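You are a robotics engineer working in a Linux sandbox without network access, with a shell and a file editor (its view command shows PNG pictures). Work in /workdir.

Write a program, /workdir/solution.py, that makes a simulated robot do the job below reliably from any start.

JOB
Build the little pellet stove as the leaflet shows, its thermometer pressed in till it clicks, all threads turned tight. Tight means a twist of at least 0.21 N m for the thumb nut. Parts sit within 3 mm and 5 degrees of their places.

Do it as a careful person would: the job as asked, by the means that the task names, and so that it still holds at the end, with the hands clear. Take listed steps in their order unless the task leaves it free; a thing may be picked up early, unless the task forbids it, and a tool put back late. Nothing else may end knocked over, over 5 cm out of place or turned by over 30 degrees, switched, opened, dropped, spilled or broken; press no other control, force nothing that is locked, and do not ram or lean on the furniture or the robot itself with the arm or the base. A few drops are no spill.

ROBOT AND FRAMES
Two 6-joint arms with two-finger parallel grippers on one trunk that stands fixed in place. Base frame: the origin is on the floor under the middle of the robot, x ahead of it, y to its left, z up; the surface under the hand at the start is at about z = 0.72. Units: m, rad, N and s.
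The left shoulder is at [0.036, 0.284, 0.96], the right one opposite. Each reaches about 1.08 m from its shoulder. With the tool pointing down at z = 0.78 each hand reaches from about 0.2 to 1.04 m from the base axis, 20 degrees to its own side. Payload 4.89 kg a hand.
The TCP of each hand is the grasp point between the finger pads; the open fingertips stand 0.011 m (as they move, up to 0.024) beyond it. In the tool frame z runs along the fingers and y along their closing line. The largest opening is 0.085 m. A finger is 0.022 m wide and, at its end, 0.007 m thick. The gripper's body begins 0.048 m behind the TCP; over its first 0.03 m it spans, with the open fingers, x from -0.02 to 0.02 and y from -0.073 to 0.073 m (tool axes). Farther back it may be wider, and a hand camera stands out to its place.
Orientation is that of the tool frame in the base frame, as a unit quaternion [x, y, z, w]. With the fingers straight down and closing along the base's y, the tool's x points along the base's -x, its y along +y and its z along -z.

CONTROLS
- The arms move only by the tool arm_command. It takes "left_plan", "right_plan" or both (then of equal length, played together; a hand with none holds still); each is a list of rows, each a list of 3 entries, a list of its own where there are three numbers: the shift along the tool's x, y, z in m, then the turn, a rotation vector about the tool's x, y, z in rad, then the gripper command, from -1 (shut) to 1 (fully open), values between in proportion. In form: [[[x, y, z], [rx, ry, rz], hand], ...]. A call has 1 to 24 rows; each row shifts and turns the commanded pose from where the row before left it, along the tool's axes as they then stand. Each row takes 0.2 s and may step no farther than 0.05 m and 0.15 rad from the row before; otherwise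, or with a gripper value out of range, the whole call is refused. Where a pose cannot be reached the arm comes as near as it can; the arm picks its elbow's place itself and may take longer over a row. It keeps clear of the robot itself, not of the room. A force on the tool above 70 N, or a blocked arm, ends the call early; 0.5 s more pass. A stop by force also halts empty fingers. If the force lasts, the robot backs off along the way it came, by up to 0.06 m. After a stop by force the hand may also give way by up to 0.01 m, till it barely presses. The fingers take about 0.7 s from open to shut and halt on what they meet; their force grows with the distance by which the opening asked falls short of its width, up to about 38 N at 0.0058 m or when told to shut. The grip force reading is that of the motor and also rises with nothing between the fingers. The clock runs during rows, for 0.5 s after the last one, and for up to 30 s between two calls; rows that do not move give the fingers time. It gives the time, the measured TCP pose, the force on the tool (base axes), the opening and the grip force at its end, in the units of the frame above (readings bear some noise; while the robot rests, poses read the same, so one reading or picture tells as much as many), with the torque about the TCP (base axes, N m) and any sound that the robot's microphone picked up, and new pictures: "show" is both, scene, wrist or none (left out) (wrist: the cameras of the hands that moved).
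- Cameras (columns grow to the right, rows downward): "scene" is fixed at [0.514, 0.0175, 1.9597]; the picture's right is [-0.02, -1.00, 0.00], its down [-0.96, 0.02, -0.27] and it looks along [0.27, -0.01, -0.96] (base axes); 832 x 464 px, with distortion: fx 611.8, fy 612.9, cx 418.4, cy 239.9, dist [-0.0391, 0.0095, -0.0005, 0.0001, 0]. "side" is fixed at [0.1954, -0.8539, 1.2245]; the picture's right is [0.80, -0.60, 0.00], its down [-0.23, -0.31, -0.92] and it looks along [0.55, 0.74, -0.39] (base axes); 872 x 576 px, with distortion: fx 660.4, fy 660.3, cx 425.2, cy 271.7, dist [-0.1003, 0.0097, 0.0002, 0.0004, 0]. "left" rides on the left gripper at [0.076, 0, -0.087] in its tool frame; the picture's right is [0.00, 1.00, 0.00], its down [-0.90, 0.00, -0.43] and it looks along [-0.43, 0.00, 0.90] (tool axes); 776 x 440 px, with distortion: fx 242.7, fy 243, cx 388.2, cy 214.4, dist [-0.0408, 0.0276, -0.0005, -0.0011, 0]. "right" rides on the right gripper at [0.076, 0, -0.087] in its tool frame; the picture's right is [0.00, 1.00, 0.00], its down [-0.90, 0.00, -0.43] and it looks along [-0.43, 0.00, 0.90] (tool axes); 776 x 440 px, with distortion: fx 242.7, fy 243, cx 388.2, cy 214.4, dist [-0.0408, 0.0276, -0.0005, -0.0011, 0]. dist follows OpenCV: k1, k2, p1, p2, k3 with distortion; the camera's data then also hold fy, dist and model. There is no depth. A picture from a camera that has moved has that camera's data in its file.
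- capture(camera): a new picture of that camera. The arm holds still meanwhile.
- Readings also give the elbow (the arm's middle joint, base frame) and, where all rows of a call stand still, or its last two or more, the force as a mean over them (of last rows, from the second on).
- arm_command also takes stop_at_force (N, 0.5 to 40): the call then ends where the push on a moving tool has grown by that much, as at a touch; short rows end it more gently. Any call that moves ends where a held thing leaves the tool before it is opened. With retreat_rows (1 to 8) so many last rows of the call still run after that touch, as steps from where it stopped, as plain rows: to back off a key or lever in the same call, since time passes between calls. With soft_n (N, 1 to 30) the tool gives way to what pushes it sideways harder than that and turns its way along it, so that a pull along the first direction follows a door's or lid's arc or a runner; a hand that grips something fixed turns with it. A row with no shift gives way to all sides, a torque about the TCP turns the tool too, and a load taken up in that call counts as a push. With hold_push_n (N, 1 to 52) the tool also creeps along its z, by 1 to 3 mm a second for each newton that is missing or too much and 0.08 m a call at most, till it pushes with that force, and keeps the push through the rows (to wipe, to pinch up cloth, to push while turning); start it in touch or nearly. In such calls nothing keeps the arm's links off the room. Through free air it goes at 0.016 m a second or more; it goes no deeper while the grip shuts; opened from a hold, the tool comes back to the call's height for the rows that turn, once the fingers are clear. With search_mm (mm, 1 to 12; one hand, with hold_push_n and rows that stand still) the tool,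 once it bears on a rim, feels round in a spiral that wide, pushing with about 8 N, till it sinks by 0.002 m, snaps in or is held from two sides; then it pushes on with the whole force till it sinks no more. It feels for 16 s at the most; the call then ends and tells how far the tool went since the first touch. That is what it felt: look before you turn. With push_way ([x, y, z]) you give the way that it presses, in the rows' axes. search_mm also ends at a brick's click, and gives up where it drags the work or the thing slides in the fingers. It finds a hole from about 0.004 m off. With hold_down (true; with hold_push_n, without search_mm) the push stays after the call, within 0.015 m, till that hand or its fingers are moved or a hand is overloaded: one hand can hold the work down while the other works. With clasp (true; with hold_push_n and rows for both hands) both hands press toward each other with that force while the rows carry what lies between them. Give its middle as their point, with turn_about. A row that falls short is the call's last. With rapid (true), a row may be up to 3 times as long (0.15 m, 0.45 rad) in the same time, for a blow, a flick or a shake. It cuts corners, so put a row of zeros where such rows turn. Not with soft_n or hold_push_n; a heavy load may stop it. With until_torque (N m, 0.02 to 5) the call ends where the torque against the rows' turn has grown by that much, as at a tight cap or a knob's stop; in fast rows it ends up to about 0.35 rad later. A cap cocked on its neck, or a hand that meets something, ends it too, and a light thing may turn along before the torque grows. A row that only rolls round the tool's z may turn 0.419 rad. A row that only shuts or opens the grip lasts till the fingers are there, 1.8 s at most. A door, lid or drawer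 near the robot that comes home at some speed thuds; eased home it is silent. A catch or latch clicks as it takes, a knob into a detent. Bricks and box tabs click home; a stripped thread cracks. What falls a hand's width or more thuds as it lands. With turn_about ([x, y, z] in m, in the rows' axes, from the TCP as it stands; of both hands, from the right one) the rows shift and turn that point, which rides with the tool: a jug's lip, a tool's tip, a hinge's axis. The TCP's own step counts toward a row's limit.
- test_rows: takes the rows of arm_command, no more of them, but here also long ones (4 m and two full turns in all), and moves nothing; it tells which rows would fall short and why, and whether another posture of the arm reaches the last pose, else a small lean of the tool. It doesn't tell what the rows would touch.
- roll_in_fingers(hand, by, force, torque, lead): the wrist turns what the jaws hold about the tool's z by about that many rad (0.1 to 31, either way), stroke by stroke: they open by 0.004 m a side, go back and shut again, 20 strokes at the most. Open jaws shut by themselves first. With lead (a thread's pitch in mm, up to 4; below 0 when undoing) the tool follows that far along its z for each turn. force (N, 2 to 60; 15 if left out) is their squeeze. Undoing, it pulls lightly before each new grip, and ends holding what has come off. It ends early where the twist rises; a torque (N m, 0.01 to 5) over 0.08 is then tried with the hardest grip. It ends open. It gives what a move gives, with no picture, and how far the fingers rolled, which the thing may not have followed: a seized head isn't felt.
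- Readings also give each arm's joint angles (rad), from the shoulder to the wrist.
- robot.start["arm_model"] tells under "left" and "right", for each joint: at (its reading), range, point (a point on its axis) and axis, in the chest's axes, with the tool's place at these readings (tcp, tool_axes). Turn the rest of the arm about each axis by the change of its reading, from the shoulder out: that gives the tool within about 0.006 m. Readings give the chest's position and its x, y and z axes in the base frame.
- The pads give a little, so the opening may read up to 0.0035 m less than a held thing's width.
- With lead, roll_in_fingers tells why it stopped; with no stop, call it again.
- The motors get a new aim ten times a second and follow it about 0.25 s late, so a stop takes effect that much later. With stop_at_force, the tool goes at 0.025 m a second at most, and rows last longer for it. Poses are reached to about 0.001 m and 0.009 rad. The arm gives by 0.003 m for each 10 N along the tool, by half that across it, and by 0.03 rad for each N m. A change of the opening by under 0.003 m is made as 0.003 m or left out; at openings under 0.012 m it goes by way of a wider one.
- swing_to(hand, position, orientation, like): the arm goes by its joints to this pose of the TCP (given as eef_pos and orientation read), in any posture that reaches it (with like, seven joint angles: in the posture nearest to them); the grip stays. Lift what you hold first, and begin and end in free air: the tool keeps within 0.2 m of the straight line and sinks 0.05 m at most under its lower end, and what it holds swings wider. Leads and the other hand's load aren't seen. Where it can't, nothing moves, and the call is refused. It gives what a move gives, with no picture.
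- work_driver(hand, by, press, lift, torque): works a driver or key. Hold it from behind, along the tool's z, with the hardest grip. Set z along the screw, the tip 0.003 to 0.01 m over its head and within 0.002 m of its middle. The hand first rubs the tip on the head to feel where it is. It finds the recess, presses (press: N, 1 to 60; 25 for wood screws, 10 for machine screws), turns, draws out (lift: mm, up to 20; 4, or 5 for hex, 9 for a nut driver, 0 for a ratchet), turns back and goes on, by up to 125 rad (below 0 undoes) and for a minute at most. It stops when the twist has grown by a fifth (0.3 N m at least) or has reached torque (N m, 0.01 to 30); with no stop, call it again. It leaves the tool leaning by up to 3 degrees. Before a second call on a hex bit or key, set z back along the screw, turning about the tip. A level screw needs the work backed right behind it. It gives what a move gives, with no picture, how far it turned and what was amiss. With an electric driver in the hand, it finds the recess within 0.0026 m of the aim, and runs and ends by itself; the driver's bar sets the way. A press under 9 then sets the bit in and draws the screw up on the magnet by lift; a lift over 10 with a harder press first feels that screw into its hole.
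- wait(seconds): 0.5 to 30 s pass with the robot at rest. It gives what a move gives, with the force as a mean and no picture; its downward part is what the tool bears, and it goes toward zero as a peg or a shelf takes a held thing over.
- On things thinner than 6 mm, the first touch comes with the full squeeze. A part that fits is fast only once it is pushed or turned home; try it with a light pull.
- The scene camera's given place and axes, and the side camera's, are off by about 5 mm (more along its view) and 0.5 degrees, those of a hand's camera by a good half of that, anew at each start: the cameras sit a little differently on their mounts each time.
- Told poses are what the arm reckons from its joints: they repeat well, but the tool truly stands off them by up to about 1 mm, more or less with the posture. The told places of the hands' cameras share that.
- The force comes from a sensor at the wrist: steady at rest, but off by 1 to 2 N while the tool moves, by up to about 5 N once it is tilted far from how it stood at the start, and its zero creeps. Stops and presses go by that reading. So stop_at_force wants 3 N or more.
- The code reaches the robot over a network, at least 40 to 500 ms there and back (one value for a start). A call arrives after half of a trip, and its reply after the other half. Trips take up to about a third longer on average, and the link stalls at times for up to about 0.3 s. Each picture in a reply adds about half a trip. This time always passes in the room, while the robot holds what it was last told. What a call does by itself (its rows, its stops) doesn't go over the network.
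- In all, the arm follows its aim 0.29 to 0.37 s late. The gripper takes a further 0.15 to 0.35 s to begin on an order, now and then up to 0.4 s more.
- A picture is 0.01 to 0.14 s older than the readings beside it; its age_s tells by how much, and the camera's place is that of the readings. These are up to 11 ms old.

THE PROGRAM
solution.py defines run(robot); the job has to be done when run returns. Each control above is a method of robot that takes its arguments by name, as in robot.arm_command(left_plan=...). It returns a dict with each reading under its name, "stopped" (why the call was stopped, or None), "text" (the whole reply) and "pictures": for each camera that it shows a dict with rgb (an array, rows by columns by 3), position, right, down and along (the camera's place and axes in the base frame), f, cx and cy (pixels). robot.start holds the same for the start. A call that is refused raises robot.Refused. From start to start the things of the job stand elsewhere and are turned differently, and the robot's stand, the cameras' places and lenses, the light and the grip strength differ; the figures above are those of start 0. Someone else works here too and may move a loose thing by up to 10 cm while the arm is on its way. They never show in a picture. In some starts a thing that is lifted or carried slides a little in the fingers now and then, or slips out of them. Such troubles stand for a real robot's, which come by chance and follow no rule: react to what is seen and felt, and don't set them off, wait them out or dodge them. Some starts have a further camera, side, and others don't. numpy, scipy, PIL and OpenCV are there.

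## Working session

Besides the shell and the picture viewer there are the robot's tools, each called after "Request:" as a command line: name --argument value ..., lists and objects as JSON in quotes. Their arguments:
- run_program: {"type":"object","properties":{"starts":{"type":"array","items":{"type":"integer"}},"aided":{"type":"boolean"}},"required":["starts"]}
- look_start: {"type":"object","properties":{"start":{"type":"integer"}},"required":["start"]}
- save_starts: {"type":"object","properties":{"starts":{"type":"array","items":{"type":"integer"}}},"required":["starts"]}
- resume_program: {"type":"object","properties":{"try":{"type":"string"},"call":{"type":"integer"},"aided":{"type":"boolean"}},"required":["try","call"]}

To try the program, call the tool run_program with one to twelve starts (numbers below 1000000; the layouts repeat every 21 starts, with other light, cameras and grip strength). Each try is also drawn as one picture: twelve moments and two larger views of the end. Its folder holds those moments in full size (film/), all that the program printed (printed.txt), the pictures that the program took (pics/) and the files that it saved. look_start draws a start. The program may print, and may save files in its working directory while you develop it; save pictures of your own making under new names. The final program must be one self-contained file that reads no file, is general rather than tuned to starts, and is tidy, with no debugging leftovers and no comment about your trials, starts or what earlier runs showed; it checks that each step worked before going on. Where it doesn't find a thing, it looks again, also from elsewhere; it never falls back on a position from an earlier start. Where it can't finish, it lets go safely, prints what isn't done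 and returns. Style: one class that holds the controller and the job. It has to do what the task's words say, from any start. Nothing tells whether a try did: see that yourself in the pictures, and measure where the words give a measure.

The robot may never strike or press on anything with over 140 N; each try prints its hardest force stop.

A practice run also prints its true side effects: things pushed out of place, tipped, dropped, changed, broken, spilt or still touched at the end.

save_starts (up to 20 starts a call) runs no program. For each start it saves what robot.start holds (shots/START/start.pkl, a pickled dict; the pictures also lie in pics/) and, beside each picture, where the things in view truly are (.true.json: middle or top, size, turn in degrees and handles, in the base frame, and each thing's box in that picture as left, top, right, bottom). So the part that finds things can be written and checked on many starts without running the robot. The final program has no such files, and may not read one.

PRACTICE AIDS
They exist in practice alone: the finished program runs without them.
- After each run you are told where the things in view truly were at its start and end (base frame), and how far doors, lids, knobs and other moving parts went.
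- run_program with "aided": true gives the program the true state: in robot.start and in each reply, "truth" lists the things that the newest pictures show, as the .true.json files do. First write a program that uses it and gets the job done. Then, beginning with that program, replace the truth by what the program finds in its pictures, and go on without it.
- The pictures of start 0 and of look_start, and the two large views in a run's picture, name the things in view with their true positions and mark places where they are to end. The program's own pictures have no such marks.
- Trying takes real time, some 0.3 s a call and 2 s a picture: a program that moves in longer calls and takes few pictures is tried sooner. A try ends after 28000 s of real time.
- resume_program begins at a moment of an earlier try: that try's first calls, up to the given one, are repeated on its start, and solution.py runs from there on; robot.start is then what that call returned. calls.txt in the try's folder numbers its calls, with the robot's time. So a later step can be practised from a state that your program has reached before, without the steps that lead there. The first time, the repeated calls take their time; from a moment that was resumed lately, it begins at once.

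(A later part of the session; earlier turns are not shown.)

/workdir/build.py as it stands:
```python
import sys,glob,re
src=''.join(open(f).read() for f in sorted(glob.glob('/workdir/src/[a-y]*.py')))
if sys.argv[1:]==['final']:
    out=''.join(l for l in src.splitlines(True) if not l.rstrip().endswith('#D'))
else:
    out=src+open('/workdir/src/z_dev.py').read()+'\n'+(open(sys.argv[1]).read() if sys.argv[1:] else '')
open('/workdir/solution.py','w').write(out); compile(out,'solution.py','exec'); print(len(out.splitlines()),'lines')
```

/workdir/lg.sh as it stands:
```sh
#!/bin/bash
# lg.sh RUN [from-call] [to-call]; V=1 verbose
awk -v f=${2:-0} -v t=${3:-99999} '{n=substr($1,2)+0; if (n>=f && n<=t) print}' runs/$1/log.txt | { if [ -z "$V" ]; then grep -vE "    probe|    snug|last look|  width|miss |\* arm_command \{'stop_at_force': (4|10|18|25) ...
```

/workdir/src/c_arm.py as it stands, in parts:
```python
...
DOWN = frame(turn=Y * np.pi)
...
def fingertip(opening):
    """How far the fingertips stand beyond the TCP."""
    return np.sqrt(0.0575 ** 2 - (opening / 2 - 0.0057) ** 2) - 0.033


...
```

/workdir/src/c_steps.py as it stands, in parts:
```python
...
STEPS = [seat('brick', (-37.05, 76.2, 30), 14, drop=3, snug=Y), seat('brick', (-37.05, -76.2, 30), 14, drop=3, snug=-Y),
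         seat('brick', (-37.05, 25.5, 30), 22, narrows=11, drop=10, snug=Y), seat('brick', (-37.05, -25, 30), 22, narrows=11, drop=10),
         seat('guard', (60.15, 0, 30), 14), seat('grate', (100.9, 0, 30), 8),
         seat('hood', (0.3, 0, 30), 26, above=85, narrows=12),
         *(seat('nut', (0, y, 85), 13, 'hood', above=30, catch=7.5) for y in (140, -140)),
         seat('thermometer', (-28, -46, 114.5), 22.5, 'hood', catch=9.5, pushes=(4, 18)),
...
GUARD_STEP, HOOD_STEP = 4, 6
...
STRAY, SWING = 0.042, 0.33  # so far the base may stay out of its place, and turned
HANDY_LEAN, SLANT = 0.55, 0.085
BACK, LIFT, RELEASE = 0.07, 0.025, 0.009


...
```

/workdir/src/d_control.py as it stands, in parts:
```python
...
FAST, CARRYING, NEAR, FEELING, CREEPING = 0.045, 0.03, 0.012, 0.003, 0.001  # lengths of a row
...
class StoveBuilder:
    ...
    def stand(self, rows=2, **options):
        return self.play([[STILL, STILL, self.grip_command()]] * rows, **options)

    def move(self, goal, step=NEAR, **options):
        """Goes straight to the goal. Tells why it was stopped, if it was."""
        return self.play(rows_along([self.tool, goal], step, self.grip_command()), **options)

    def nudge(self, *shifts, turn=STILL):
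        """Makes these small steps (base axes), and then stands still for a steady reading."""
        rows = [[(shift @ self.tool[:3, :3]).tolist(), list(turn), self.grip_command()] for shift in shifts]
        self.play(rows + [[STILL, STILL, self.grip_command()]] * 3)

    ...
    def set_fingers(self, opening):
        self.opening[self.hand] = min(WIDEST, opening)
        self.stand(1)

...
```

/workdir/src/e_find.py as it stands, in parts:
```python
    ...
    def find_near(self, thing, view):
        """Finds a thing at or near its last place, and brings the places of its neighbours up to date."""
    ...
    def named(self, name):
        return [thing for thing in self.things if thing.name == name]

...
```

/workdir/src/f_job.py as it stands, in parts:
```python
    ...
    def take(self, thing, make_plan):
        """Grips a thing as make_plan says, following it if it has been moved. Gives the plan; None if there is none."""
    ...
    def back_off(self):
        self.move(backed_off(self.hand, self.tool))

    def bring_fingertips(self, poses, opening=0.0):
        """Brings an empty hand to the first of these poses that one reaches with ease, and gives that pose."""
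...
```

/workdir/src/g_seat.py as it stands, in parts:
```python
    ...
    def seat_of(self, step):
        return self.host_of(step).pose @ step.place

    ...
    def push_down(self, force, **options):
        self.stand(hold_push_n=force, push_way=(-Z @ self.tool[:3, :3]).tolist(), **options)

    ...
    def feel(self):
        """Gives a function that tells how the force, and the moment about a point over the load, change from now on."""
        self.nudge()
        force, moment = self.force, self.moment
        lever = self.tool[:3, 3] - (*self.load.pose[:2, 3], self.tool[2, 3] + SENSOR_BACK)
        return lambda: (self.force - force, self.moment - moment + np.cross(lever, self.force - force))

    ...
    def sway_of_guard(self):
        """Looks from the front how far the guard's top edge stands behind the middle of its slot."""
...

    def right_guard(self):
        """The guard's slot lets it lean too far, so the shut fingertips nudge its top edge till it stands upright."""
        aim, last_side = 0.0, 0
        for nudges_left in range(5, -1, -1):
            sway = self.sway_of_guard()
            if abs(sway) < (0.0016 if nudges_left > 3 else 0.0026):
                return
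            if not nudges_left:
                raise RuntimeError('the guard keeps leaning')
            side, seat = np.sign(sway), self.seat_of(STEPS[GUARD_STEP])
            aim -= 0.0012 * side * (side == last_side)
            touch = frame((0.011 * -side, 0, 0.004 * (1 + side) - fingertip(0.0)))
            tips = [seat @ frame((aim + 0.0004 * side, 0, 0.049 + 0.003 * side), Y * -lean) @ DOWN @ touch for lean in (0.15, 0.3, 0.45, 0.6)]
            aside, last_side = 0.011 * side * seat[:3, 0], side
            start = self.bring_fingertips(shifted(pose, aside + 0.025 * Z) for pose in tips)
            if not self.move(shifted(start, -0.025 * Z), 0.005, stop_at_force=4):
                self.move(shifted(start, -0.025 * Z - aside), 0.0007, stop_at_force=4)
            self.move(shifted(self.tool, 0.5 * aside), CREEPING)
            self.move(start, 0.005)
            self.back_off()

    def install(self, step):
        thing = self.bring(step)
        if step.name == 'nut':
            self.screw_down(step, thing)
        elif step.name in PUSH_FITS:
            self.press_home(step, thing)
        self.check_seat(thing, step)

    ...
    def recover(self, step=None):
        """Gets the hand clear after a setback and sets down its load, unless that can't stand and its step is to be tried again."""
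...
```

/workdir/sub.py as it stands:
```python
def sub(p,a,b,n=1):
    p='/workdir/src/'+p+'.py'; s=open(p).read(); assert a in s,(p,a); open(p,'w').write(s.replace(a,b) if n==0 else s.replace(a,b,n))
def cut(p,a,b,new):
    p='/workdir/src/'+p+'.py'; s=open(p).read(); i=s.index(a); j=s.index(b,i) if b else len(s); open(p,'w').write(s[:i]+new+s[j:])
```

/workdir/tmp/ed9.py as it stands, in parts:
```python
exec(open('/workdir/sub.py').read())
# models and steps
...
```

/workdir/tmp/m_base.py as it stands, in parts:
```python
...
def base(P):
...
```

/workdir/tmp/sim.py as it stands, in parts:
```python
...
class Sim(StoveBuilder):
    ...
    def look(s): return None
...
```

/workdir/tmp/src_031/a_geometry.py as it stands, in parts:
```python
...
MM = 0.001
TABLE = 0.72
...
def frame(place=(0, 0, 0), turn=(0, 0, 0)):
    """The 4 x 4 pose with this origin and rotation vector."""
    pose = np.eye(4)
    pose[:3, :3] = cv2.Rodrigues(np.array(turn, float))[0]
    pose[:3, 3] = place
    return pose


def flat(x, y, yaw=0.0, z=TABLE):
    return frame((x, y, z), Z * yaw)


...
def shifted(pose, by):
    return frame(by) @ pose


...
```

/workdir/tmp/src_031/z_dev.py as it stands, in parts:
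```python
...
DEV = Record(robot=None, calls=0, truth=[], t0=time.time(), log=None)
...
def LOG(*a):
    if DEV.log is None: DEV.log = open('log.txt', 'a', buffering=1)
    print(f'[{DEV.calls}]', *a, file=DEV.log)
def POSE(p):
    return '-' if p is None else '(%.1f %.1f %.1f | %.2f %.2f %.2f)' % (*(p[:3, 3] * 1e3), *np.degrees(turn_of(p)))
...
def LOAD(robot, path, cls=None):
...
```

```bash
cd /workdir; ./py - <<'E'
exec(open('/workdir/sub.py').read())
cut('g_seat','    def right_guard(self):','    def install(self, step):','''    def nudge_guard(self, side, aim):
        """Pushes the guard's top edge from behind (1) or from the front (-1) till it stands at aim from the slot's middle."""
        seat = self.seat_of(STEPS[GUARD_STEP])
        touch = frame((0.011 * -side, 0, 0.004 * (1 + side) - fingertip(0.0)))
        tips = [seat @ frame((aim + 0.0004 * side, 0, 0.049 + 0.003 * side), Y * -lean) @ DOWN @ touch for lean in FINGER_LEANS]
        aside = 0.011 * side * seat[:3, 0]
        start = self.bring_fingertips(shifted(pose, aside + 0.025 * Z) for pose in tips)
        if not self.move(shifted(start, -0.025 * Z), 0.005, stop_at_force=4):
            self.move(shifted(start, -0.025 * Z - aside), 0.0007, stop_at_force=4)
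        self.move(shifted(self.tool, 0.5 * aside), CREEPING)
        self.move(start, 0.005)
        self.back_off()

    def tap_bricks(self):
        """Sets the fingertips lightly on the bricks, which upsets a guard that is only just in balance."""
        start = self.bring_fingertips(self.base.pose @ frame((-0.02, 0, 0.072), Y * -lean) @ DOWN @ frame((0.011, 0, -fingertip(0.0)))
                                      for lean in FINGER_LEANS)
        self.move(shifted(start, -0.026 * Z), 0.002, stop_at_force=4)
        self.stand(24)
        self.move(start, 0.005)
        self.back_off()

    def right_guard(self):
        """The guard's slot lets it lean too far. It stands firm and upright when its foot is at the slot's front wall.

        So a guard that leans is tipped back, which brings its foot forward, and then its top edge is drawn after.
        """
        aim = -0.0004
        for tries in range(6):
            self.tap_bricks()
            sway = self.sway_of_guard()
            if abs(sway + 0.0003) < (0.001 if tries < 2 else 0.0016):
                return
            aim -= 0.0008 * np.sign(sway) * (tries > 0)
            if sway < 0.0038:
                self.nudge_guard(-1, 0.0035)
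            self.nudge_guard(1, aim)
        raise RuntimeError('the guard keeps leaning')

''')
sub('c_steps','HANDY_LEAN, SLANT = 0.55, 0.085\n','HANDY_LEAN, SLANT = 0.55, 0.085\nFINGER_LEANS = 0.15, 0.3, 0.45, 0.6\n')
E
V=1 W=210 ./lg.sh 036_start243 160 262; grep -n "def grasps" -A95 src/c_arm.py | cut -c1-160
```

```text
[160]   hold 0.93* (0.2 -0.1 0.4 | 0.00 0.01 -0.01) 0.95 (0.2 -0.1 0.8 | 0.00 0.11 -0.00) 0.95 (0.1 -0.1 0.9 | 0.00 0.40 0.01) F [-0.3  0.7 -4.1]
[160]   before release [ 0.206  0.107 10.311] 0.3
[165]   parent base 0.66 (-0.2 -0.2 0.0 | -0.03)
[165]   seat brick 0.84 0.97 [ 0.271 -0.803 -0.364] 2.8 err [ 0.8 -0.  -0.4] yaw -136.0
[165] == checkpoint step 3 brick t 392.1 real 633
[165] take guard right lean 3 skew 0 width 0.003 open 0.033
[169]   find guard 0.88 of [0.88] (395.6 -919.2 726.0 | -1.47 -3.14 -50.29) err [ 0.6 -0.  -0. ] tilt 3 yaw -140.0
[169]   both 0.83 (396.3 -919.0 726.0 | -1.58 -3.38 -50.22) err [ 1.2  0.2 -0.1] tilt 3 yaw -140.0
[172]   last look 0.89 (-0.0 -0.4 0.1 | 0.07)
[173]   width 0.0027 (-0.4 -0.3 0.1 | 0.03 -0.20 0.09)
[175]    * arm_command {} stopped in row 23 (right hand): the held thing left the tool
[175] SETBACK the guard slipped out of the fingers
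[175] == checkpoint setback t 421.6 real 669
[176] search guard
[178]   glance 0.75/90/[ 519. -785.  721.] 0.58/90/[ 498. -768.  721.] 0.53/90/[ 674. -739.  765.] 0.52/29/[ 645. -712.  787.]
[184]   inspect 0.66/90/0 0.65/90/0 0.56/90/0 0.51/90/0 0.33/59/0 0.31/90/43 0.30/59/0 0.22/29/0 0.18/29/0
[184]   inspected guard 0.66 (535.3 -763.9 721.5 | 40.59 -83.20 40.59) tilt 90 err [1.3 0.6 0.5] tilt 90 yaw -38.0
[184] take guard right lean 0 skew 0 width 0.052000000000000005 open 0.07
[188]   find guard 0.79 of [0.79] (535.7 -764.0 721.5 | 40.61 -83.20 40.61) err [1.7 0.5 0.5] tilt 90 yaw -38.0
[188]   both 0.69 (535.6 -764.0 721.5 | 40.56 -83.21 40.56) err [1.6 0.5 0.5] tilt 90 yaw -38.0
[191]   last look 0.93 (-0.9 -0.4 -0.2 | 0.07 0.00 0.00)
[192]   width 0.046 (-0.7 -0.6 -3.2 | -0.11 0.04 -0.00)
[193]   backing out None
[194] take guard right lean 0 skew 0 width 0.052000000000000005 open 0.07
[198]   find guard 0.75 of [0.75] (536.5 -763.4 721.5 | 40.51 -83.23 40.51) err [1.4 0.1 0.5] tilt 90 yaw -38.0
[198]   both 0.67 (536.4 -763.5 721.5 | 40.50 -83.23 40.50) err [1.4 0.  0.5] tilt 90 yaw -38.0
[201]   last look 0.92 (-0.9 -0.4 -0.1 | -0.08 0.00 -0.00)
[202]   width 0.0456 (0.1 -0.5 -3.1 | -0.29 -0.14 0.07)
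[203]   backing out None
[204] take guard right lean 0 skew 0 width 0.052000000000000005 open 0.07
[208]   find guard 0.72 of [0.72] (538.2 -762.1 721.5 | 39.85 -83.45 39.85) err [1.8 0.6 0.5] tilt 90 yaw -39.0
[208]   both 0.62 (538.1 -762.2 721.5 | 39.82 -83.46 39.82) err [1.7 0.6 0.5] tilt 90 yaw -39.0
[208] take guard right lean 0 skew 0 width 0.052000000000000005 open 0.062
[212]   find guard 0.79 of [0.79] (538.4 -762.5 721.5 | 39.87 -83.45 39.87) err [2.  0.3 0.5] tilt 90 yaw -39.0
[212]   both 0.69 (538.2 -762.5 721.5 | 39.90 -83.44 39.90) err [1.9 0.2 0.5] tilt 90 yaw -39.0
[215]   width 0.046 (-0.7 0.1 -2.9 | 0.29 0.14 -0.35)
[216]   backing out None
[217] search guard
[219]   glance 0.78/90/[ 522. -782.  721.] 0.62/90/[ 543. -799.  721.] 0.54/90/[ 660. -752.  765.] 0.51/90/[ 664. -754.  754.]
[225]   inspect 0.65/90/0 0.64/90/0 0.54/90/0 0.54/90/0 0.31/90/43 0.30/59/0 0.21/29/0 0.18/29/0 0.18/30/32
[225]   inspected guard 0.65 (506.0 -802.9 721.5 | -96.72 -46.34 -96.72) tilt 90 err [2.2 0.3 0.5] tilt 90 yaw -39.0
[225] take guard right lean 0 skew 0 width 0.052000000000000005 open 0.062
[229]   find guard 0.79 of [0.79] (506.1 -802.8 721.5 | -96.74 -46.32 -96.74) err [2.4 0.4 0.5] tilt 90 yaw -39.0
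[229]   both 0.65 (505.6 -802.5 721.5 | -96.81 -46.25 -96.81) err [1.9 0.7 0.5] tilt 90 yaw -39.0
[232]   width 0.046 (-0.8 0.1 -3.1 | 0.03 -0.25 0.23)
[233]   backing out None
[234] take guard right lean 0 skew 0 width 0.052000000000000005 open 0.062
[238]   find guard 0.80 of [0.8] (506.2 -802.1 721.5 | -97.13 -45.90 -97.13) err [1.7 1.  0.5] tilt 90 yaw -39.0
[238]   both 0.72 (506.1 -802.2 721.5 | -97.14 -45.89 -97.14) err [1.6 0.9 0.5] tilt 90 yaw -39.0
[241]   width 0.046 (-0.3 0.2 -3.2 | 0.32 -0.12 0.09)
[242]   backing out None
[243] take guard right lean 0 skew 0 width 0.052000000000000005 open 0.062
[247]   find guard 0.78 of [0.78] (506.9 -802.4 721.5 | -97.28 -45.75 -97.28) err [1.5 0.7 0.5] tilt 90 yaw -39.0
[247]   both 0.64 (506.8 -802.4 721.5 | -97.27 -45.75 -97.27) err [1.4 0.7 0.5] tilt 90 yaw -39.0
[250]   width 0.046 (0.1 -0.0 -3.2 | -0.33 -0.25 -0.00)
[251]   backing out None
[252] search guard
[254]   glance 0.80/90/[ 525. -780.  721.] 0.68/90/[ 545. -798.  721.] 0.52/90/[ 666. -753.  754.] 0.50/90/[ 672. -740.  765.]
[260]   inspect 0.69/90/0 0.68/90/0 0.58/90/0 0.58/90/0 0.32/59/0 0.29/59/0 0.26/90/32 0.24/90/32 0.23/29/0
[260]   inspected guard 0.69 (541.7 -760.3 721.5 | 38.88 -83.78 38.88) tilt 90 err [0.9 0.8 0.5] tilt 90 yaw -40.0
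[260] SETBACK the guard is out of reach
[260] == checkpoint setback t 647.0 real 918
[261] SETBACK the guard is out of reach
[261] == checkpoint setback t 655.4 real 924
[262] SETBACK the guard is out of reach
[262] == checkpoint setback t 657.1 real 926
190:def grasps(name, fallen):
191-    """The grasps of a part, each with the tool's pose in the part's frame as the fingers go in and once they have shut."""
192-    found = []
193-    for way, flip in product(HOLDS[name] + FALLEN_HOLDS.get(name, []) * fallen, (0, np.pi)):
194-        for lean in way.leans:
195-            pads = way.pose @ frame(turn=Z * flip) @ frame(turn=Y * lean) @ DOWN
196-            reach = frame(Z * (way.beyond - fingertip(way.width)))
197-            fingers = gripper(way.width + 0.005).points
198-            for back, up in sorted(product(np.arange(0, way.beyond, MM), np.arange(7) * MM), key=lambda s: s[0] + 0.9 * s[1]):
199-                clear = shifted(pads, way.pose[:3, 2] * up) @ frame(Z * -back)
200-                points = carry(clear @ reach, fingers)
201-                if points[:, 2].min() > way.floor and distance(SHAPES[name], points).min() > 0.001:
202-                    found += [Record(pose=clear @ frame(turn=X * skew) @ reach, held=clear @ reach, width=way.width,
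203-                                     skew=abs(skew), room=way.room, cost=way.cost + 3.5 * abs(skew)) for skew in way.skews]
204-                    break
205-    return found
206-
207-
```

```bash
cd /workdir; sed -n 1,189p src/c_arm.py | cut -c1-170 | sed -n '1,45p;125,189p'; grep -hE "take guard.*width 0.052" -A8 runs/0[0-3]*/log.txt | grep -E "take guard|  width" | grep -B1 "  width" | grep -v "^--" | cut -c1-110 | head -40; grep -lE "take guard.*width 0.052" runs/*/log.txt
```

```text
# ---------------------------------------------------------------- the arms

SIDES = {'left': 1, 'right': -1}
UPPER_ARM, FOREARM, WRIST_ASIDE, WRIST_AHEAD, TOOL_LENGTH = 0.425, 0.392, 0.134, 0.1, 0.2421
WIDEST = 0.085
DOWN = frame(turn=Y * np.pi)
LENS = np.array([0.076, 0, -0.087])
HAND_BALLS = np.array([(0.084, 0, -0.1, 0.026), (0.05, 0, -0.118, 0.02), (0, 0, -0.11, 0.044), (0, 0, -0.15, 0.048),
                       (0, 0, -0.195, 0.054), (0, 0, -0.242, 0.062), (0, 0, -0.27, 0.056)])


def shoulder(hand):
    return np.array([0.06, 0.42 * SIDES[hand], 0.96])


def bearing(hand, point):
    """The direction and the distance of a point from the arm's first axis."""
    way = point[:2] - shoulder(hand)[:2]
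    return np.arctan2(way[1], way[0]), size(way)


def posture(hand, pose):
    """How the arm stands with its tool in this pose, and how awkward that is; None if it can't get there."""
    x, y, z = pose[:3, :3].T
    wrist = pose[:3, 3] - TOOL_LENGTH * z
    heading, radius = bearing(hand, wrist)
    if radius < 0.22:
        return None
    swing = heading + SIDES[hand] * np.arcsin(WRIST_ASIDE / radius)
    out, aside = np.array([np.cos(swing), np.sin(swing), 0]), np.array([-np.sin(swing), np.cos(swing), 0])
    ahead = unit(Z * (z @ out) - out * z[2])
    cuff = wrist - WRIST_AHEAD * ahead + SIDES[hand] * WRIST_ASIDE * aside
    far, high = (cuff - shoulder(hand)) @ out, cuff[2] - shoulder(hand)[2]
    bend = (far ** 2 + high ** 2 - UPPER_ARM ** 2 - FOREARM ** 2) / (2 * UPPER_ARM * FOREARM)
    roll = np.arctan2(-y @ ahead, -x @ ahead)
    if not -0.93 < bend < 0.98 or abs(roll) > 2.95 or abs(z @ aside) > 0.88:
        return None
    elbow = np.arccos(bend)
    lift = np.arctan2(far, high) - np.arctan2(FOREARM * np.sin(elbow), UPPER_ARM + FOREARM * bend)
    return Record(knee=shoulder(hand) + UPPER_ARM * (out * np.sin(lift) + Z * np.cos(lift)), cuff=cuff, wrist=wrist,
                  ahead=ahead, inward=-SIDES[hand] * aside, roll=roll, elbow=elbow,
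                  strain=0.05 * abs(roll) + max(0, abs(roll) - 2.6) + 1.5 * max(0, 0.55 - elbow))


def arm_balls(hand, pose):


@cache
def gripper(opening):
    """The gripper's model in the tool's frame."""
    pad, tip = opening / 2 / MM, fingertip(opening) / MM
    finger = np.array([(0, 0), (7, 0), (17, -28), (33, -50), (0, -50)]) + (pad, tip)
    links = [(pad + 14, tip - 42), (pad + 34, tip - 48), (70, -78), (45, -92), (4, -78), (pad, tip - 46)]
    return model([tube(44, (-250, -80), BLACK), box((-20, 20), (-40, 40), (-80, -48), BLACK),
                  *mirrored(lambda s: [prism(np.multiply(outline, (s, 1)), 0, -half, half, BLACK)
                                       for outline, half in ((finger, 11.5), (links, 20))])], 8)


def hold(point, across, width, beyond, floor=-999, cost=0.0, up=Z, leans=(0, 60), skews=(0,), room=2.0):
    """A way to take a part (mm, degrees).

    The pads close along across, meet it at the point and reach so far beyond, but not below the floor. The hand comes
    from up, or leans from there about that line. Round a plate's edge the fingers may stand askew, and the plate then
    turns to them. They need so much room to other things.
    """
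    pose = frame(np.array(point) * MM)
    pose[:3, :3] = np.c_[np.cross(across, up), across, up]
    return Record(pose=pose, width=width * MM, beyond=beyond * MM, floor=floor * MM, cost=cost, room=room * MM,
                  leans=[np.radians(lean) for lean in np.arange(-172.5, 181, 7.5) if leans[0] <= abs(lean) <= leans[1]],
                  skews=np.radians(skews))


def all_round(level, *measures, **options):
    return [hold((0, 0, level), np.append(direction(heading), 0), *measures, **options)
            for heading in np.radians(np.arange(0, 180, 15))]


HOLDS = {
    'base': [hold((-130.2, 0, 38), X, 4, 5)],
    'brick': [*(hold((x, 0, 17), Y, 50, 5, 11, cost=abs(x) / 6) for x in (0, -30, 30)),
              hold((0, 0, 21), Y, 50, 5, 15.5, cost=3, leans=(0, 15), room=1)],
    'guard': [hold((0, y, 44), X, 3, 8, cost=abs(y) / 400) for y in (0, -25, 25, -50, 50, -70, 70)],
    'grate': mirrored(lambda s: [hold((s * 26.5, 0, 28), X, 3, 8), hold((0, s * 63.5, 28), Y, 3, 8, cost=0.15)]),
    'hood': [hold((12, 0, 124), Y, 17.4, 9), hold((12, 0, 124), X, 70, 9, cost=0.3)],
    'nut': all_round(10, 28, 6, 3, leans=(0, 15)) + all_round(14, 28, 6, 1.5, leans=(20, 60)),
    'thermometer': all_round(31, 34, 5, 21),
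    'front': [hold((-14.5, 0, 84), Y, 49, 9)],
    'hopper': all_round(45, 56, 10),
    'lid': all_round(20, 19, 6),
    'chimney': all_round(85, 46, 12),
    'cowl': all_round(30, 54, 7)}
SKEWS = 12, -12, 19, -19, 26, -26, 33, -33
FALLEN_HOLDS = {
    'brick': mirrored(lambda s: [hold((0, s * 17, 11), Z, 22, 6, up=s * Y, leans=(0, 30))]),
    'guard': [*(hold((0, y, 26), Z, 52, 1.1, cost=abs(y) / 400, up=X, leans=(0, 0), room=0.2) for y in (0, -35, 35, -70, 70)),
              *(hold((0, y, 46), X, 3, 6, cost=abs(y) / 400, leans=(0, 15), skews=SKEWS) for y in (0, -40, 40))],
    'grate': mirrored(lambda s: [hold((0, s * 42, 18), X, 55.4, 6, cost=0.3, leans=(0, 180)),
                                 hold((0, s * 42, 17.7), Z, 35.4, 6, cost=0.4, up=s * Y, leans=(30, 90))]),
    'nut': all_round(9.5, 28, 7, leans=(75, 105)) + all_round(1, 28, 6, leans=(120, 150)) + all_round(5, 28, 6, leans=(165, 180)),
    'thermometer': all_round(31, 34, 7, leans=(65, 105)) + all_round(22, 34, 8, leans=(120, 180)),
    'front': [hold((-14.5, 0, 84), Y, 49, 11, up=-X, leans=(0, 45)),
              *(hold((0, y, 94), X, 3, 6, leans=(0, 30), skews=SKEWS) for y in (-40, 40))],
    'hopper': all_round(34, 56, 9, leans=(75, 105)) + all_round(22, 56, 9, leans=(120, 180)),
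    'lid': all_round(9.4, 55.6, 6, leans=(60, 180)),
    'chimney': all_round(50, 46, 9, leans=(60, 120), cost=0.1),
    'cowl': all_round(30, 54, 7, leans=(65, 105)) + all_round(-1, 36.8, 6, leans=(110, 180))}
STEEPEST = 1.08


@cache
[275] take guard right lean 17 skew 0 width 0.052000000000000005 open 0.082
[283]   width 0.0456 (-0.6 0.1 -2.9 | -0.18 -0.14 0.38)
[285] take guard right lean 17 skew 0 width 0.052000000000000005 open 0.082
[293]   width 0.0447 (0.2 -0.6 -3.5 | 0.11 -0.12 0.11)
[295] take guard right lean 17 skew 0 width 0.052000000000000005 open 0.082
[302]   width 0.0447 (0.3 -0.6 -3.6 | -0.08 0.05 0.13)
[314] take guard right lean 17 skew 0 width 0.052000000000000005 open 0.082
[321]   width 0.0521 (0.5 0.3 -0.1 | 0.09 0.18 -0.08)
[230] take guard right lean 0 skew 0 width 0.052000000000000005 open 0.082
[238]   width 0.0447 (-0.2 -0.5 -3.2 | -0.15 0.18 -0.14)
[240] take guard right lean 0 skew 0 width 0.052000000000000005 open 0.082
[248]   width 0.0447 (-0.2 0.0 -3.0 | -0.48 0.05 0.18)
[250] take guard right lean 0 skew 0 width 0.052000000000000005 open 0.082
[257]   width 0.0447 (-0.3 -0.2 -3.6 | -0.02 -0.16 -0.32)
[184] take guard right lean 0 skew 0 width 0.052000000000000005 open 0.07
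[192]   width 0.046 (-0.7 -0.6 -3.2 | -0.11 0.04 -0.00)
[194] take guard right lean 0 skew 0 width 0.052000000000000005 open 0.07
[202]   width 0.0456 (0.1 -0.5 -3.1 | -0.29 -0.14 0.07)
[208] take guard right lean 0 skew 0 width 0.052000000000000005 open 0.062
[215]   width 0.046 (-0.7 0.1 -2.9 | 0.29 0.14 -0.35)
[225] take guard right lean 0 skew 0 width 0.052000000000000005 open 0.062
[232]   width 0.046 (-0.8 0.1 -3.1 | 0.03 -0.25 0.23)
[234] take guard right lean 0 skew 0 width 0.052000000000000005 open 0.062
[241]   width 0.046 (-0.3 0.2 -3.2 | 0.32 -0.12 0.09)
[243] take guard right lean 0 skew 0 width 0.052000000000000005 open 0.062
[250]   width 0.046 (0.1 -0.0 -3.2 | -0.33 -0.25 -0.00)
runs/030_start20/log.txt
runs/030_start24/log.txt
runs/036_start243/log.txt
```

```bash
cd /workdir; grep -n "def fingertip" -A6 src/c_arm.py; cat > tmp/z3.py <<'E'
def run(robot):
    b = LOAD(robot, '/workdir/runs/036_start243/state_175.pkl')
    b.recover()
    g = b.named('guard')[0]
    V = {}
    def close_on(thing, grasp, look_first):
        opening, tool = b.opening[b.hand], thing.pose @ grasp.pose
        b.set_fingers(0.060)
        b.move(tool @ frame(Z * -0.04))
        b.move(tool @ frame(Z * -0.002), 0.005, stop_at_force=8)
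        change = b.feel.__func__(Record(nudge=b.nudge, force=0, moment=0, tool=b.tool, load=thing)) if 0 else None
        b.nudge(); f0 = b.force
        for _ in range(9):
            b.nudge(-Z * MM)
            LOG('   down tip z %.1f' % ((b.tool[2, 3] - fingertip(b.width) - TABLE) * 1e3), b.width, b.force - f0)
            if (b.force - f0)[2] > V['touch']: break
        if V['up']: b.nudge(Z * V['up'] * MM)
        for w in V['widths']:
            b.set_fingers(w); b.nudge()
            LOG('   shut', w, b.width, 'tip z %.1f' % ((b.tool[2, 3] - fingertip(b.width) - TABLE) * 1e3), b.force - f0, b.reply[b.hand + '_grasp_force'])
        t0 = b.tool
        b.move(shifted(t0, Z * 0.02), 0.004); b.look()
        LOG('   RESULT', V, b.width, [(t['tilt'], t['centre']) for t in DEV.truth if t['name'] == 'flame guard'])
        if b.width > 0.05:
            b.set_fingers(0.045); b.look()
            LOG('   TIGHT', b.width, [(t['tilt'], t['centre']) for t in DEV.truth if t['name'] == 'flame guard'])
        b.move(shifted(t0, Z * 0.002), 0.004, stop_at_force=5)
        b.set_fingers(0.062); b.back_off()
        return True
    b.close_on = close_on
    for v in (dict(touch=1.5, up=1, widths=(0.050,)), dict(touch=1.5, up=0, widths=(0.050,)), dict(touch=1.5, up=1, widths=(0.045,)), dict(touch=1.5, up=2, widths=(0.050,))):
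        V.update(v)
        plan = b.take(g, lambda: b.plan(g, [g.pose], look_ahead=True))
        LOG('plan', bool(plan))
E
python3 build.py tmp/z3.py
```

```text
122:def fingertip(opening):
123-    """How far the fingertips stand beyond the TCP."""
124-    return np.sqrt(0.0575 ** 2 - (opening / 2 - 0.0057) ** 2) - 0.033
125-
126-
127-@cache
128-def gripper(opening):
2268 lines
```

Request:
resume_program --try "036_start243" --call 175 --aided true

```text
start 243: the program ran to its end; ended at 646 s after 103 calls; force stops 0; side effects: none; picture: runs/040_start243/film.png
truly, at the start (base frame, m): fire brick middle [0.361, -0.714, 0.731], turned -144.0 degrees; fire brick middle [0.39, -0.471, 0.731], turned -48.0 degrees; fire brick middle [0.225, -0.734, 0.731], turned -119.0 degrees; fire brick middle [0.085, -0.774, 0.731], turned 53.0 degrees; flame guard middle [0.394, -0.918, 0.752], turned -140.0 degrees; stove front middle [0.427, -0.958, 0.775], turned -140.0 degrees; fire grate middle [0.288, -0.93, 0.738], turned 44.0 degrees; stove hood middle [0.863, -0.419, 0.786], turned -134.0 degrees; chimney pipe middle [0.939, -0.197, 0.77], turned 51.0 degrees; rain cowl middle [0.821, -0.127, 0.742], turned -164.0 degrees; pellet hopper middle [0.635, -0.107, 0.748], turned 137.0 degrees; hopper lid middle [0.756, -0.207, 0.734], turned 117.0 degrees; thumb nut middle [0.618, -0.233, 0.727], turned -176.0 degrees; thumb nut middle [1.051, -0.341, 0.727], turned 144.0 degrees; stove thermometer middle [0.579, -0.318, 0.738], turned -43.0 degrees; stove base middle [0.575, -0.603, 0.769], turned -135.0 degrees
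truly, at the end (base frame, m): fire brick middle [0.605, -0.524, 0.761], turned -135.0 degrees; fire brick middle [0.569, -0.56, 0.761], turned -135.0 degrees; fire brick middle [0.533, -0.596, 0.761], turned -136.0 degrees; fire brick middle [0.496, -0.633, 0.761], turned 45.0 degrees; flame guard middle [0.515, -0.791, 0.721], turned -36.0 degrees; stove front middle [0.427, -0.958, 0.775], turned -140.0 degrees; fire grate middle [0.288, -0.93, 0.738], turned 44.0 degrees; stove hood middle [0.863, -0.419, 0.786], turned -134.0 degrees; chimney pipe middle [0.939, -0.197, 0.77], turned 51.0 degrees; rain cowl middle [0.821, -0.127, 0.742], turned -164.0 degrees; pellet hopper middle [0.635, -0.107, 0.748], turned 137.0 degrees; hopper lid middle [0.756, -0.207, 0.734], turned 117.0 degrees; thumb nut middle [0.618, -0.233, 0.727], turned -176.0 degrees; thumb nut middle [1.051, -0.341, 0.727], turned 144.0 degrees; stove thermometer middle [0.579, -0.318, 0.738], turned -43.0 degrees; stove base middle [0.575, -0.603, 0.769], turned -135.0 degrees
```

```bash
cd /workdir; R=$(ls runs | tail -1); grep -E 'down tip|shut|RESULT|TIGHT|plan|take' runs/$R/log.txt | cut -c1-190; tail -5 runs/$R/printed.txt
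```

```text
[184] take guard right lean 0 skew 0 width 0.052000000000000005 open 0.07
[193]    down tip z 2.7 0.0604 [ 0.3 -0.5  0. ]
[194]    down tip z 2.0 0.0604 [ 0.8 -0.1  0. ]
[195]    down tip z 0.7 0.0604 [-0.1 -0.4 -0.5]
[196]    down tip z -0.3 0.0604 [ 0.6 -0.3  0. ]
[197]    down tip z -0.4 0.0604 [ 0.5 -0.1  2.7]
[200]    shut 0.05 0.0517 tip z -0.1 [-0.8 -0.3  5.3] 17.7
[202]    RESULT {'touch': 1.5, 'up': 1, 'widths': (0.05,)} 0.0502 [(90, [0.52, -0.783, 0.721])]
[204]    TIGHT 0.0448 [(90, [0.52, -0.783, 0.721])]
[207] plan True
[207] take guard right lean 0 skew 0 width 0.052000000000000005 open 0.07
[211] take guard right lean 0 skew 0 width 0.052000000000000005 open 0.062
[220]    down tip z 3.4 0.0619 [ 0.3 -0.2 -0.5]
[221]    down tip z 2.6 0.0619 [ 0.4 -0.8 -0.2]
[222]    down tip z 1.6 0.0619 [ 0.5 -0.5  0.1]
[223]    down tip z 0.6 0.0619 [0.3 0.  0.2]
[224]    down tip z -0.1 0.0619 [-0.2 -0.4  0.8]
[225]    down tip z -0.1 0.0604 [-0.8  0.6  6.1]
[227]    shut 0.05 0.0521 tip z -0.1 [-1.4  1.1  8.8] 18.8
[229]    RESULT {'touch': 1.5, 'up': 0, 'widths': (0.05,)} 0.0521 [(90, [0.52, -0.782, 0.737])]
[231]    TIGHT 0.0437 [(90, [0.518, -0.787, 0.721])]
[234] plan True
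[234] take guard right lean 0 skew 0 width 0.052000000000000005 open 0.062
[243]    down tip z 3.2 0.0597 [-0.4  0.2  0.4]
[244]    down tip z 2.1 0.0597 [-0.1 -0.4  0.1]
[245]    down tip z 1.1 0.0597 [-0.5  0.1 -0.7]
[246]    down tip z 0.1 0.0597 [-0.1  0.1 -0.1]
[247]    down tip z -0.2 0.0597 [-1.1  0.4  2.4]
[250]    shut 0.045 0.0513 tip z 0.9 [-0.2  2.8  7.1] 26.7
[252]    RESULT {'touch': 1.5, 'up': 1, 'widths': (0.045,)} 0.0441 [(90, [0.517, -0.788, 0.721])]
[255] plan True
[255] take guard right lean 0 skew 0 width 0.052000000000000005 open 0.07
[264]    down tip z 3.3 0.06 [0.6 0.4 0.1]
[265]    down tip z 2.0 0.06 [-0.6  0.2  0.2]
[266]    down tip z 1.2 0.06 [0.  0.3 0. ]
[267]    down tip z 0.2 0.06 [ 0.1  0.8 -0.1]
[268]    down tip z -0.1 0.0604 [-0.2 -0.1  1.6]
[271]    shut 0.05 0.0505 tip z 2.6 [0.5 1.  1.1] 0.0
[273]    RESULT {'touch': 1.5, 'up': 2, 'widths': (0.05,)} 0.0505 [(90, [0.515, -0.791, 0.721])]
[275]    TIGHT 0.0456 [(90, [0.515, -0.791, 0.721])]
[278] plan True
```

```bash
cd /workdir; cat > tmp/z3.py <<'E'
def run(robot):
    b = LOAD(robot, '/workdir/runs/036_start243/state_175.pkl')
    b.recover()
    g = b.named('guard')[0]
    T = lambda: [(t['tilt'], t['centre']) for t in DEV.truth if t['name'] == 'flame guard']
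    def close_on(thing, grasp, look_first):
        tool = thing.pose @ grasp.pose
        LOG('grasp', POSE(grasp.pose))
        b.move(tool @ frame(Z * -0.04))
        for press, w in [(8, 0.050), (8, 0.051), (15, 0.050), (4, 0.051), (15, 0.051), (8, 0.0485), (25, 0.050), (8, 0.050), (15, 0.0505), (4, 0.050), (8, 0.051), (15, 0.0485)]:
            b.set_fingers(0.060)
            b.move(tool @ frame(Z * -0.004), 0.005, stop_at_force=8)
            b.nudge(); f0 = b.force
            b.move(tool @ frame(Z * 0.012), CREEPING, stop_at_force=3)
            b.push_down(press, rows=4)
            b.nudge()
            f1 = b.force - f0
            b.set_fingers(w); b.nudge()
            s = 'pressed %.1f shut %.4f tip %.1f F %s grip %.1f' % (f1[2], b.width, (b.tool[2, 3] - fingertip(b.width) - TABLE) * 1e3, b.force - f0, b.reply[b.hand + '_grasp_force'])
            t0 = b.tool
            b.move(shifted(tool, Z * 0.012), 0.002); b.look()
            s += ' | lifted %.4f %.1f %s' % (b.width, b.reply[b.hand + '_grasp_force'], T())
            if T()[0][1][2] > 0.725:
                up = b.tool
                for k in range(2):
                    b.move(shifted(up, Z * 0.05 + X * -0.05) @ frame(turn=Z * 0.3), CARRYING); b.move(up, CARRYING)
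                b.stand(20); b.look()
                s += ' | shaken %.4f %s' % (b.width, T())
            LOG('RESULT', press, w, s)
            b.move(shifted(tool, Z * 0.002), 0.003, stop_at_force=5)
            b.set_fingers(0.062); b.back_off()
            b.find_near(thing, b.look()); tool = thing.pose @ grasp.pose
        return True
    b.close_on = close_on
    plan = b.take(g, lambda: b.plan(g, [g.pose], look_ahead=True))
E
python3 build.py tmp/z3.py
```

```text
2269 lines
```

Request:
resume_program --try "036_start243" --call 175 --aided true

```text
start 243: the program ran to its end; ended at 949 s after 217 calls; force stops 0; side effects: none; picture: runs/041_start243/film.png
truly, at the start (base frame, m): fire brick middle [0.361, -0.714, 0.731], turned -144.0 degrees; fire brick middle [0.39, -0.471, 0.731], turned -48.0 degrees; fire brick middle [0.225, -0.734, 0.731], turned -119.0 degrees; fire brick middle [0.085, -0.774, 0.731], turned 53.0 degrees; flame guard middle [0.394, -0.918, 0.752], turned -140.0 degrees; stove front middle [0.427, -0.958, 0.775], turned -140.0 degrees; fire grate middle [0.288, -0.93, 0.738], turned 44.0 degrees; stove hood middle [0.863, -0.419, 0.786], turned -134.0 degrees; chimney pipe middle [0.939, -0.197, 0.77], turned 51.0 degrees; rain cowl middle [0.821, -0.127, 0.742], turned -164.0 degrees; pellet hopper middle [0.635, -0.107, 0.748], turned 137.0 degrees; hopper lid middle [0.756, -0.207, 0.734], turned 117.0 degrees; thumb nut middle [0.618, -0.233, 0.727], turned -176.0 degrees; thumb nut middle [1.051, -0.341, 0.727], turned 144.0 degrees; stove thermometer middle [0.579, -0.318, 0.738], turned -43.0 degrees; stove base middle [0.575, -0.603, 0.769], turned -135.0 degrees
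truly, at the end (base frame, m): fire brick middle [0.605, -0.525, 0.761], turned -135.0 degrees; fire brick middle [0.569, -0.56, 0.761], turned -135.0 degrees; fire brick middle [0.533, -0.596, 0.761], turned -136.0 degrees; fire brick middle [0.496, -0.633, 0.761], turned 45.0 degrees; flame guard middle [0.523, -0.795, 0.721], turned -39.0 degrees; stove front middle [0.427, -0.958, 0.775], turned -140.0 degrees; fire grate middle [0.288, -0.93, 0.738], turned 44.0 degrees; stove hood middle [0.863, -0.419, 0.786], turned -134.0 degrees; chimney pipe middle [0.939, -0.197, 0.77], turned 51.0 degrees; rain cowl middle [0.821, -0.127, 0.742], turned -164.0 degrees; pellet hopper middle [0.635, -0.107, 0.748], turned 137.0 degrees; hopper lid middle [0.756, -0.207, 0.734], turned 117.0 degrees; thumb nut middle [0.618, -0.233, 0.727], turned -176.0 degrees; thumb nut middle [1.051, -0.341, 0.727], turned 144.0 degrees; stove thermometer middle [0.579, -0.318, 0.738], turned -43.0 degrees; stove base middle [0.575, -0.603, 0.769], turned -135.0 degrees
```

```bash
cd /workdir; R=$(ls runs | tail -1); grep -E 'RESULT|grasp' runs/$R/log.txt | cut -c1-230; tail -5 runs/$R/printed.txt
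```

```text
[188] grasp (19.7 -35.0 26.0 | 69.28 -69.28 -69.28)
[205] RESULT 8 0.05 pressed 7.7 shut 0.0524 tip 23.4 F [ 0.5  4.8 12.4] grip 17.4 | lifted 0.0521 18.8 [(82, [0.541, -0.753, 0.762])] | shaken 0.0521 [(83, [0.541, -0.753, 0.762])]
[225] RESULT 8 0.051 pressed 8.0 shut 0.0524 tip 23.3 F [-2.3  4.4 12.1] grip 5.4 | lifted 0.0521 2.3 [(82, [0.543, -0.752, 0.759])] | shaken 0.0513 [(90, [0.523, -0.795, 0.721])]
[242] RESULT 15 0.05 pressed 3.3 shut 0.0498 tip 19.3 F [-3.4 -1.7  1.1] grip 0.1 | lifted 0.0498 0.1 [(90, [0.523, -0.795, 0.721])]
[258] RESULT 4 0.051 pressed 4.3 shut 0.0517 tip 36.3 F [0.1 0.8 4.9] grip 1.4 | lifted 0.0517 0.7 [(90, [0.523, -0.795, 0.721])]
[274] RESULT 15 0.051 pressed 12.5 shut 0.0528 tip 29.5 F [1.3 2.7 6.9] grip 2.6 | lifted 0.0524 0.8 [(90, [0.523, -0.795, 0.721])]
[290] RESULT 8 0.0485 pressed 5.8 shut 0.0490 tip 36.0 F [0.2 3.3 9.8] grip 2.4 | lifted 0.0490 2.4 [(90, [0.523, -0.795, 0.721])]
[307] RESULT 25 0.05 pressed 7.2 shut 0.0532 tip 25.9 F [2.1 3.9 7.5] grip 2.8 | lifted 0.0532 3.0 [(90, [0.523, -0.795, 0.721])]
[323] RESULT 8 0.05 pressed 6.6 shut 0.0509 tip 36.1 F [ 0.5  3.6 10.2] grip 2.4 | lifted 0.0509 2.6 [(90, [0.523, -0.795, 0.721])]
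[339] RESULT 15 0.0505 pressed 11.4 shut 0.0521 tip 33.1 F [ 3.5  4.8 11.9] grip 3.9 | lifted 0.0521 4.6 [(90, [0.523, -0.795, 0.721])]
[355] RESULT 4 0.05 pressed 3.2 shut 0.0502 tip 36.0 F [1.2 0.7 3.5] grip 1.2 | lifted 0.0502 0.7 [(90, [0.523, -0.795, 0.721])]
[371] RESULT 8 0.051 pressed 7.0 shut 0.0521 tip 36.0 F [0.4 3.6 9.3] grip 2.3 | lifted 0.0521 2.6 [(90, [0.523, -0.795, 0.721])]
[388] RESULT 15 0.0485 pressed 11.4 shut 0.0502 tip 32.7 F [ 3.4  5.  12.2] grip 4.3 | lifted 0.0502 4.1 [(90, [0.523, -0.795, 0.721])]
```

```bash
cd /workdir; cat > tmp/z3.py <<'E'
def run(robot):
    b = LOAD(robot, '/workdir/runs/036_start243/state_175.pkl')
    b.recover()
    g = b.named('guard')[0]
    T = lambda: [(t['tilt'], t['centre'], t['yaw']) for t in DEV.truth if t['name'] == 'flame guard']
    def true_tool(like):
        _, c, yaw = T()[0]
        return min((flat(c[0], c[1], np.radians(yaw + k), TABLE + 0.0004 + fingertip(0.052)) @ DOWN for k in (0, 180)), key=partial(angle_between, like))
    def close_on(thing, grasp, look_first):
        tool = thing.pose @ grasp.pose
        LOG('grasp', POSE(grasp.pose), T())
        b.move(tool @ frame(Z * -0.04))
        if T()[0][1][2] > 0.723:
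            b.move(tool, 0.005); b.set_fingers(0.049); b.move(shifted(tool, Z * 0.01)); b.move(shifted(b.tool, np.array([-0.018, -0.04, 0]))); b.set_fingers(0.07); b.look()
        for press, w in [(8, 0.050), (15, 0.050), (8, 0.0485), (4, 0.050), (25, 0.050), (8, 0.050), (15, 0.0485), (15, 0.0505), (4, 0.050), (8, 0.0505), (15, 0.050)]:
            tool = true_tool(tool)
            b.set_fingers(0.060)
            b.move(tool @ frame(Z * -0.02))
            b.move(tool @ frame(Z * -0.003), 0.005, stop_at_force=8)
            b.nudge(); f0 = b.force
            b.move(tool @ frame(Z * 0.008), CREEPING, stop_at_force=3)
            b.push_down(press, rows=4)
            b.nudge()
            f1 = b.force - f0
            b.set_fingers(w); b.nudge()
            s = 'pressed %.1f shut %.4f tip %.1f F %s grip %.1f' % (f1[2], b.width, (b.tool[2, 3] - fingertip(b.width) - TABLE) * 1e3, b.force - f0, b.reply[b.hand + '_grasp_force'])
            t0 = b.tool
            b.move(shifted(tool, Z * 0.012), 0.002); b.look()
            s += ' | lifted %.4f %.1f %s' % (b.width, b.reply[b.hand + '_grasp_force'], T()[0][1][2])
            if T()[0][1][2] > 0.725:
                up = b.tool
                for k in range(2):
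                    b.move(shifted(up, Z * 0.03 + X * -0.04) @ frame(turn=Z * 0.2), CARRYING); b.move(up, CARRYING)
                b.stand(20); b.look()
                s += ' | shaken %.4f %s' % (b.width, T())
                b.move(shifted(tool, Z * 0.002), 0.003, stop_at_force=5)
            LOG('RESULT', press, w, s)
            b.set_fingers(0.062); b.move(shifted(b.tool, Z * 0.02)); b.look()
        return True
    b.close_on = close_on
    plan = b.take(g, lambda: b.plan(g, [g.pose], look_ahead=True))
E
python3 build.py tmp/z3.py
```

```text
2275 lines
```

Request:
resume_program --try "036_start243" --call 175 --aided true

```text
start 243: the program ran to its end; ended at 839 s after 210 calls; force stops 0; side effects: none; picture: runs/042_start243/film.png
truly, at the start (base frame, m): fire brick middle [0.361, -0.714, 0.731], turned -144.0 degrees; fire brick middle [0.39, -0.471, 0.731], turned -48.0 degrees; fire brick middle [0.225, -0.734, 0.731], turned -119.0 degrees; fire brick middle [0.085, -0.774, 0.731], turned 53.0 degrees; flame guard middle [0.394, -0.918, 0.752], turned -140.0 degrees; stove front middle [0.427, -0.958, 0.775], turned -140.0 degrees; fire grate middle [0.288, -0.93, 0.738], turned 44.0 degrees; stove hood middle [0.863, -0.419, 0.786], turned -134.0 degrees; chimney pipe middle [0.939, -0.197, 0.77], turned 51.0 degrees; rain cowl middle [0.821, -0.127, 0.742], turned -164.0 degrees; pellet hopper middle [0.635, -0.107, 0.748], turned 137.0 degrees; hopper lid middle [0.756, -0.207, 0.734], turned 117.0 degrees; thumb nut middle [0.618, -0.233, 0.727], turned -176.0 degrees; thumb nut middle [1.051, -0.341, 0.727], turned 144.0 degrees; stove thermometer middle [0.579, -0.318, 0.738], turned -43.0 degrees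; stove base middle [0.575, -0.603, 0.769], turned -135.0 degrees
truly, at the end (base frame, m): fire brick middle [0.605, -0.524, 0.761], turned -135.0 degrees; fire brick middle [0.569, -0.56, 0.761], turned -135.0 degrees; fire brick middle [0.533, -0.596, 0.761], turned -136.0 degrees; fire brick middle [0.496, -0.633, 0.761], turned 45.0 degrees; flame guard middle [0.5, -0.792, 0.721], turned -31.0 degrees; stove front middle [0.427, -0.958, 0.775], turned -140.0 degrees; fire grate middle [0.288, -0.93, 0.738], turned 44.0 degrees; stove hood middle [0.863, -0.419, 0.786], turned -134.0 degrees; chimney pipe middle [0.939, -0.197, 0.77], turned 51.0 degrees; rain cowl middle [0.821, -0.127, 0.742], turned -164.0 degrees; pellet hopper middle [0.635, -0.107, 0.748], turned 137.0 degrees; hopper lid middle [0.756, -0.207, 0.734], turned 117.0 degrees; thumb nut middle [0.618, -0.233, 0.727], turned -176.0 degrees; thumb nut middle [1.051, -0.341, 0.727], turned 144.0 degrees; stove thermometer middle [0.579, -0.318, 0.738], turned -43.0 degrees; slotted block middle [0.415, -0.944, 0.732], turned -140.0 degrees
```

```bash
cd /workdir; R=$(ls runs | tail -1); grep -E 'RESULT|grasp' runs/$R/log.txt | cut -c1-230; tail -5 runs/$R/printed.txt
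```

```text
[188] grasp (19.7 -35.0 26.0 | 69.28 -69.28 -69.28) [(90, [0.527, -0.792, 0.721], -23.0)]
[207] RESULT 8 0.05 pressed 7.1 shut 0.0521 tip -0.1 F [-2.1  2.  11.6] grip 19.3 | lifted 0.0521 18.7 0.729 | shaken 0.0521 [(90, [0.526, -0.791, 0.73], -22.0)]
[221] RESULT 15 0.05 pressed 15.1 shut 0.0521 tip -0.2 F [-3.6 -0.5 17.6] grip 19.5 | lifted 0.0521 18.8 0.725
[242] RESULT 8 0.0485 pressed 8.7 shut 0.0521 tip -0.2 F [-1.6  1.9 12.6] grip 19.0 | lifted 0.0521 18.3 0.729 | shaken 0.0502 [(90, [0.506, -0.792, 0.721], -30.0)]
[263] RESULT 4 0.05 pressed 2.3 shut 0.0521 tip -0.2 F [-0.6  1.3  7.6] grip 19.5 | lifted 0.0521 19.6 0.731 | shaken 0.0521 [(90, [0.506, -0.792, 0.731], -29.0)]
[277] RESULT 25 0.05 pressed 25.8 shut 0.0521 tip -0.3 F [-3.1  7.9 29. ] grip 19.1 | lifted 0.0521 18.4 0.722
[298] RESULT 8 0.05 pressed 7.7 shut 0.0521 tip -0.3 F [-1.3  1.8 12.5] grip 18.9 | lifted 0.0521 18.3 0.729 | shaken 0.0521 [(90, [0.503, -0.792, 0.729], -30.0)]
[312] RESULT 15 0.0485 pressed 14.8 shut 0.0521 tip -0.3 F [-3.   4.2 19. ] grip 19.2 | lifted 0.0521 18.6 0.725
[333] RESULT 15 0.0505 pressed 14.8 shut 0.0521 tip -0.3 F [-4.  -0.8 18.4] grip 16.6 | lifted 0.0521 19.3 0.726 | shaken 0.0521 [(90, [0.504, -0.79, 0.726], -30.0)]
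[347] RESULT 4 0.05 pressed 4.6 shut 0.0521 tip -0.1 F [-0.8  1.4  8.6] grip 18.2 | lifted 0.0502 0.0 0.721
[368] RESULT 8 0.0505 pressed 7.1 shut 0.0521 tip -0.2 F [-2.3  2.6 11.4] grip 19.5 | lifted 0.0521 18.7 0.729 | shaken 0.0521 [(90, [0.501, -0.791, 0.728], -31.0)]
[382] RESULT 15 0.05 pressed 14.4 shut 0.0521 tip -0.1 F [ 1.7  3.2 18. ] grip 19.4 | lifted 0.0521 19.1 0.725
```

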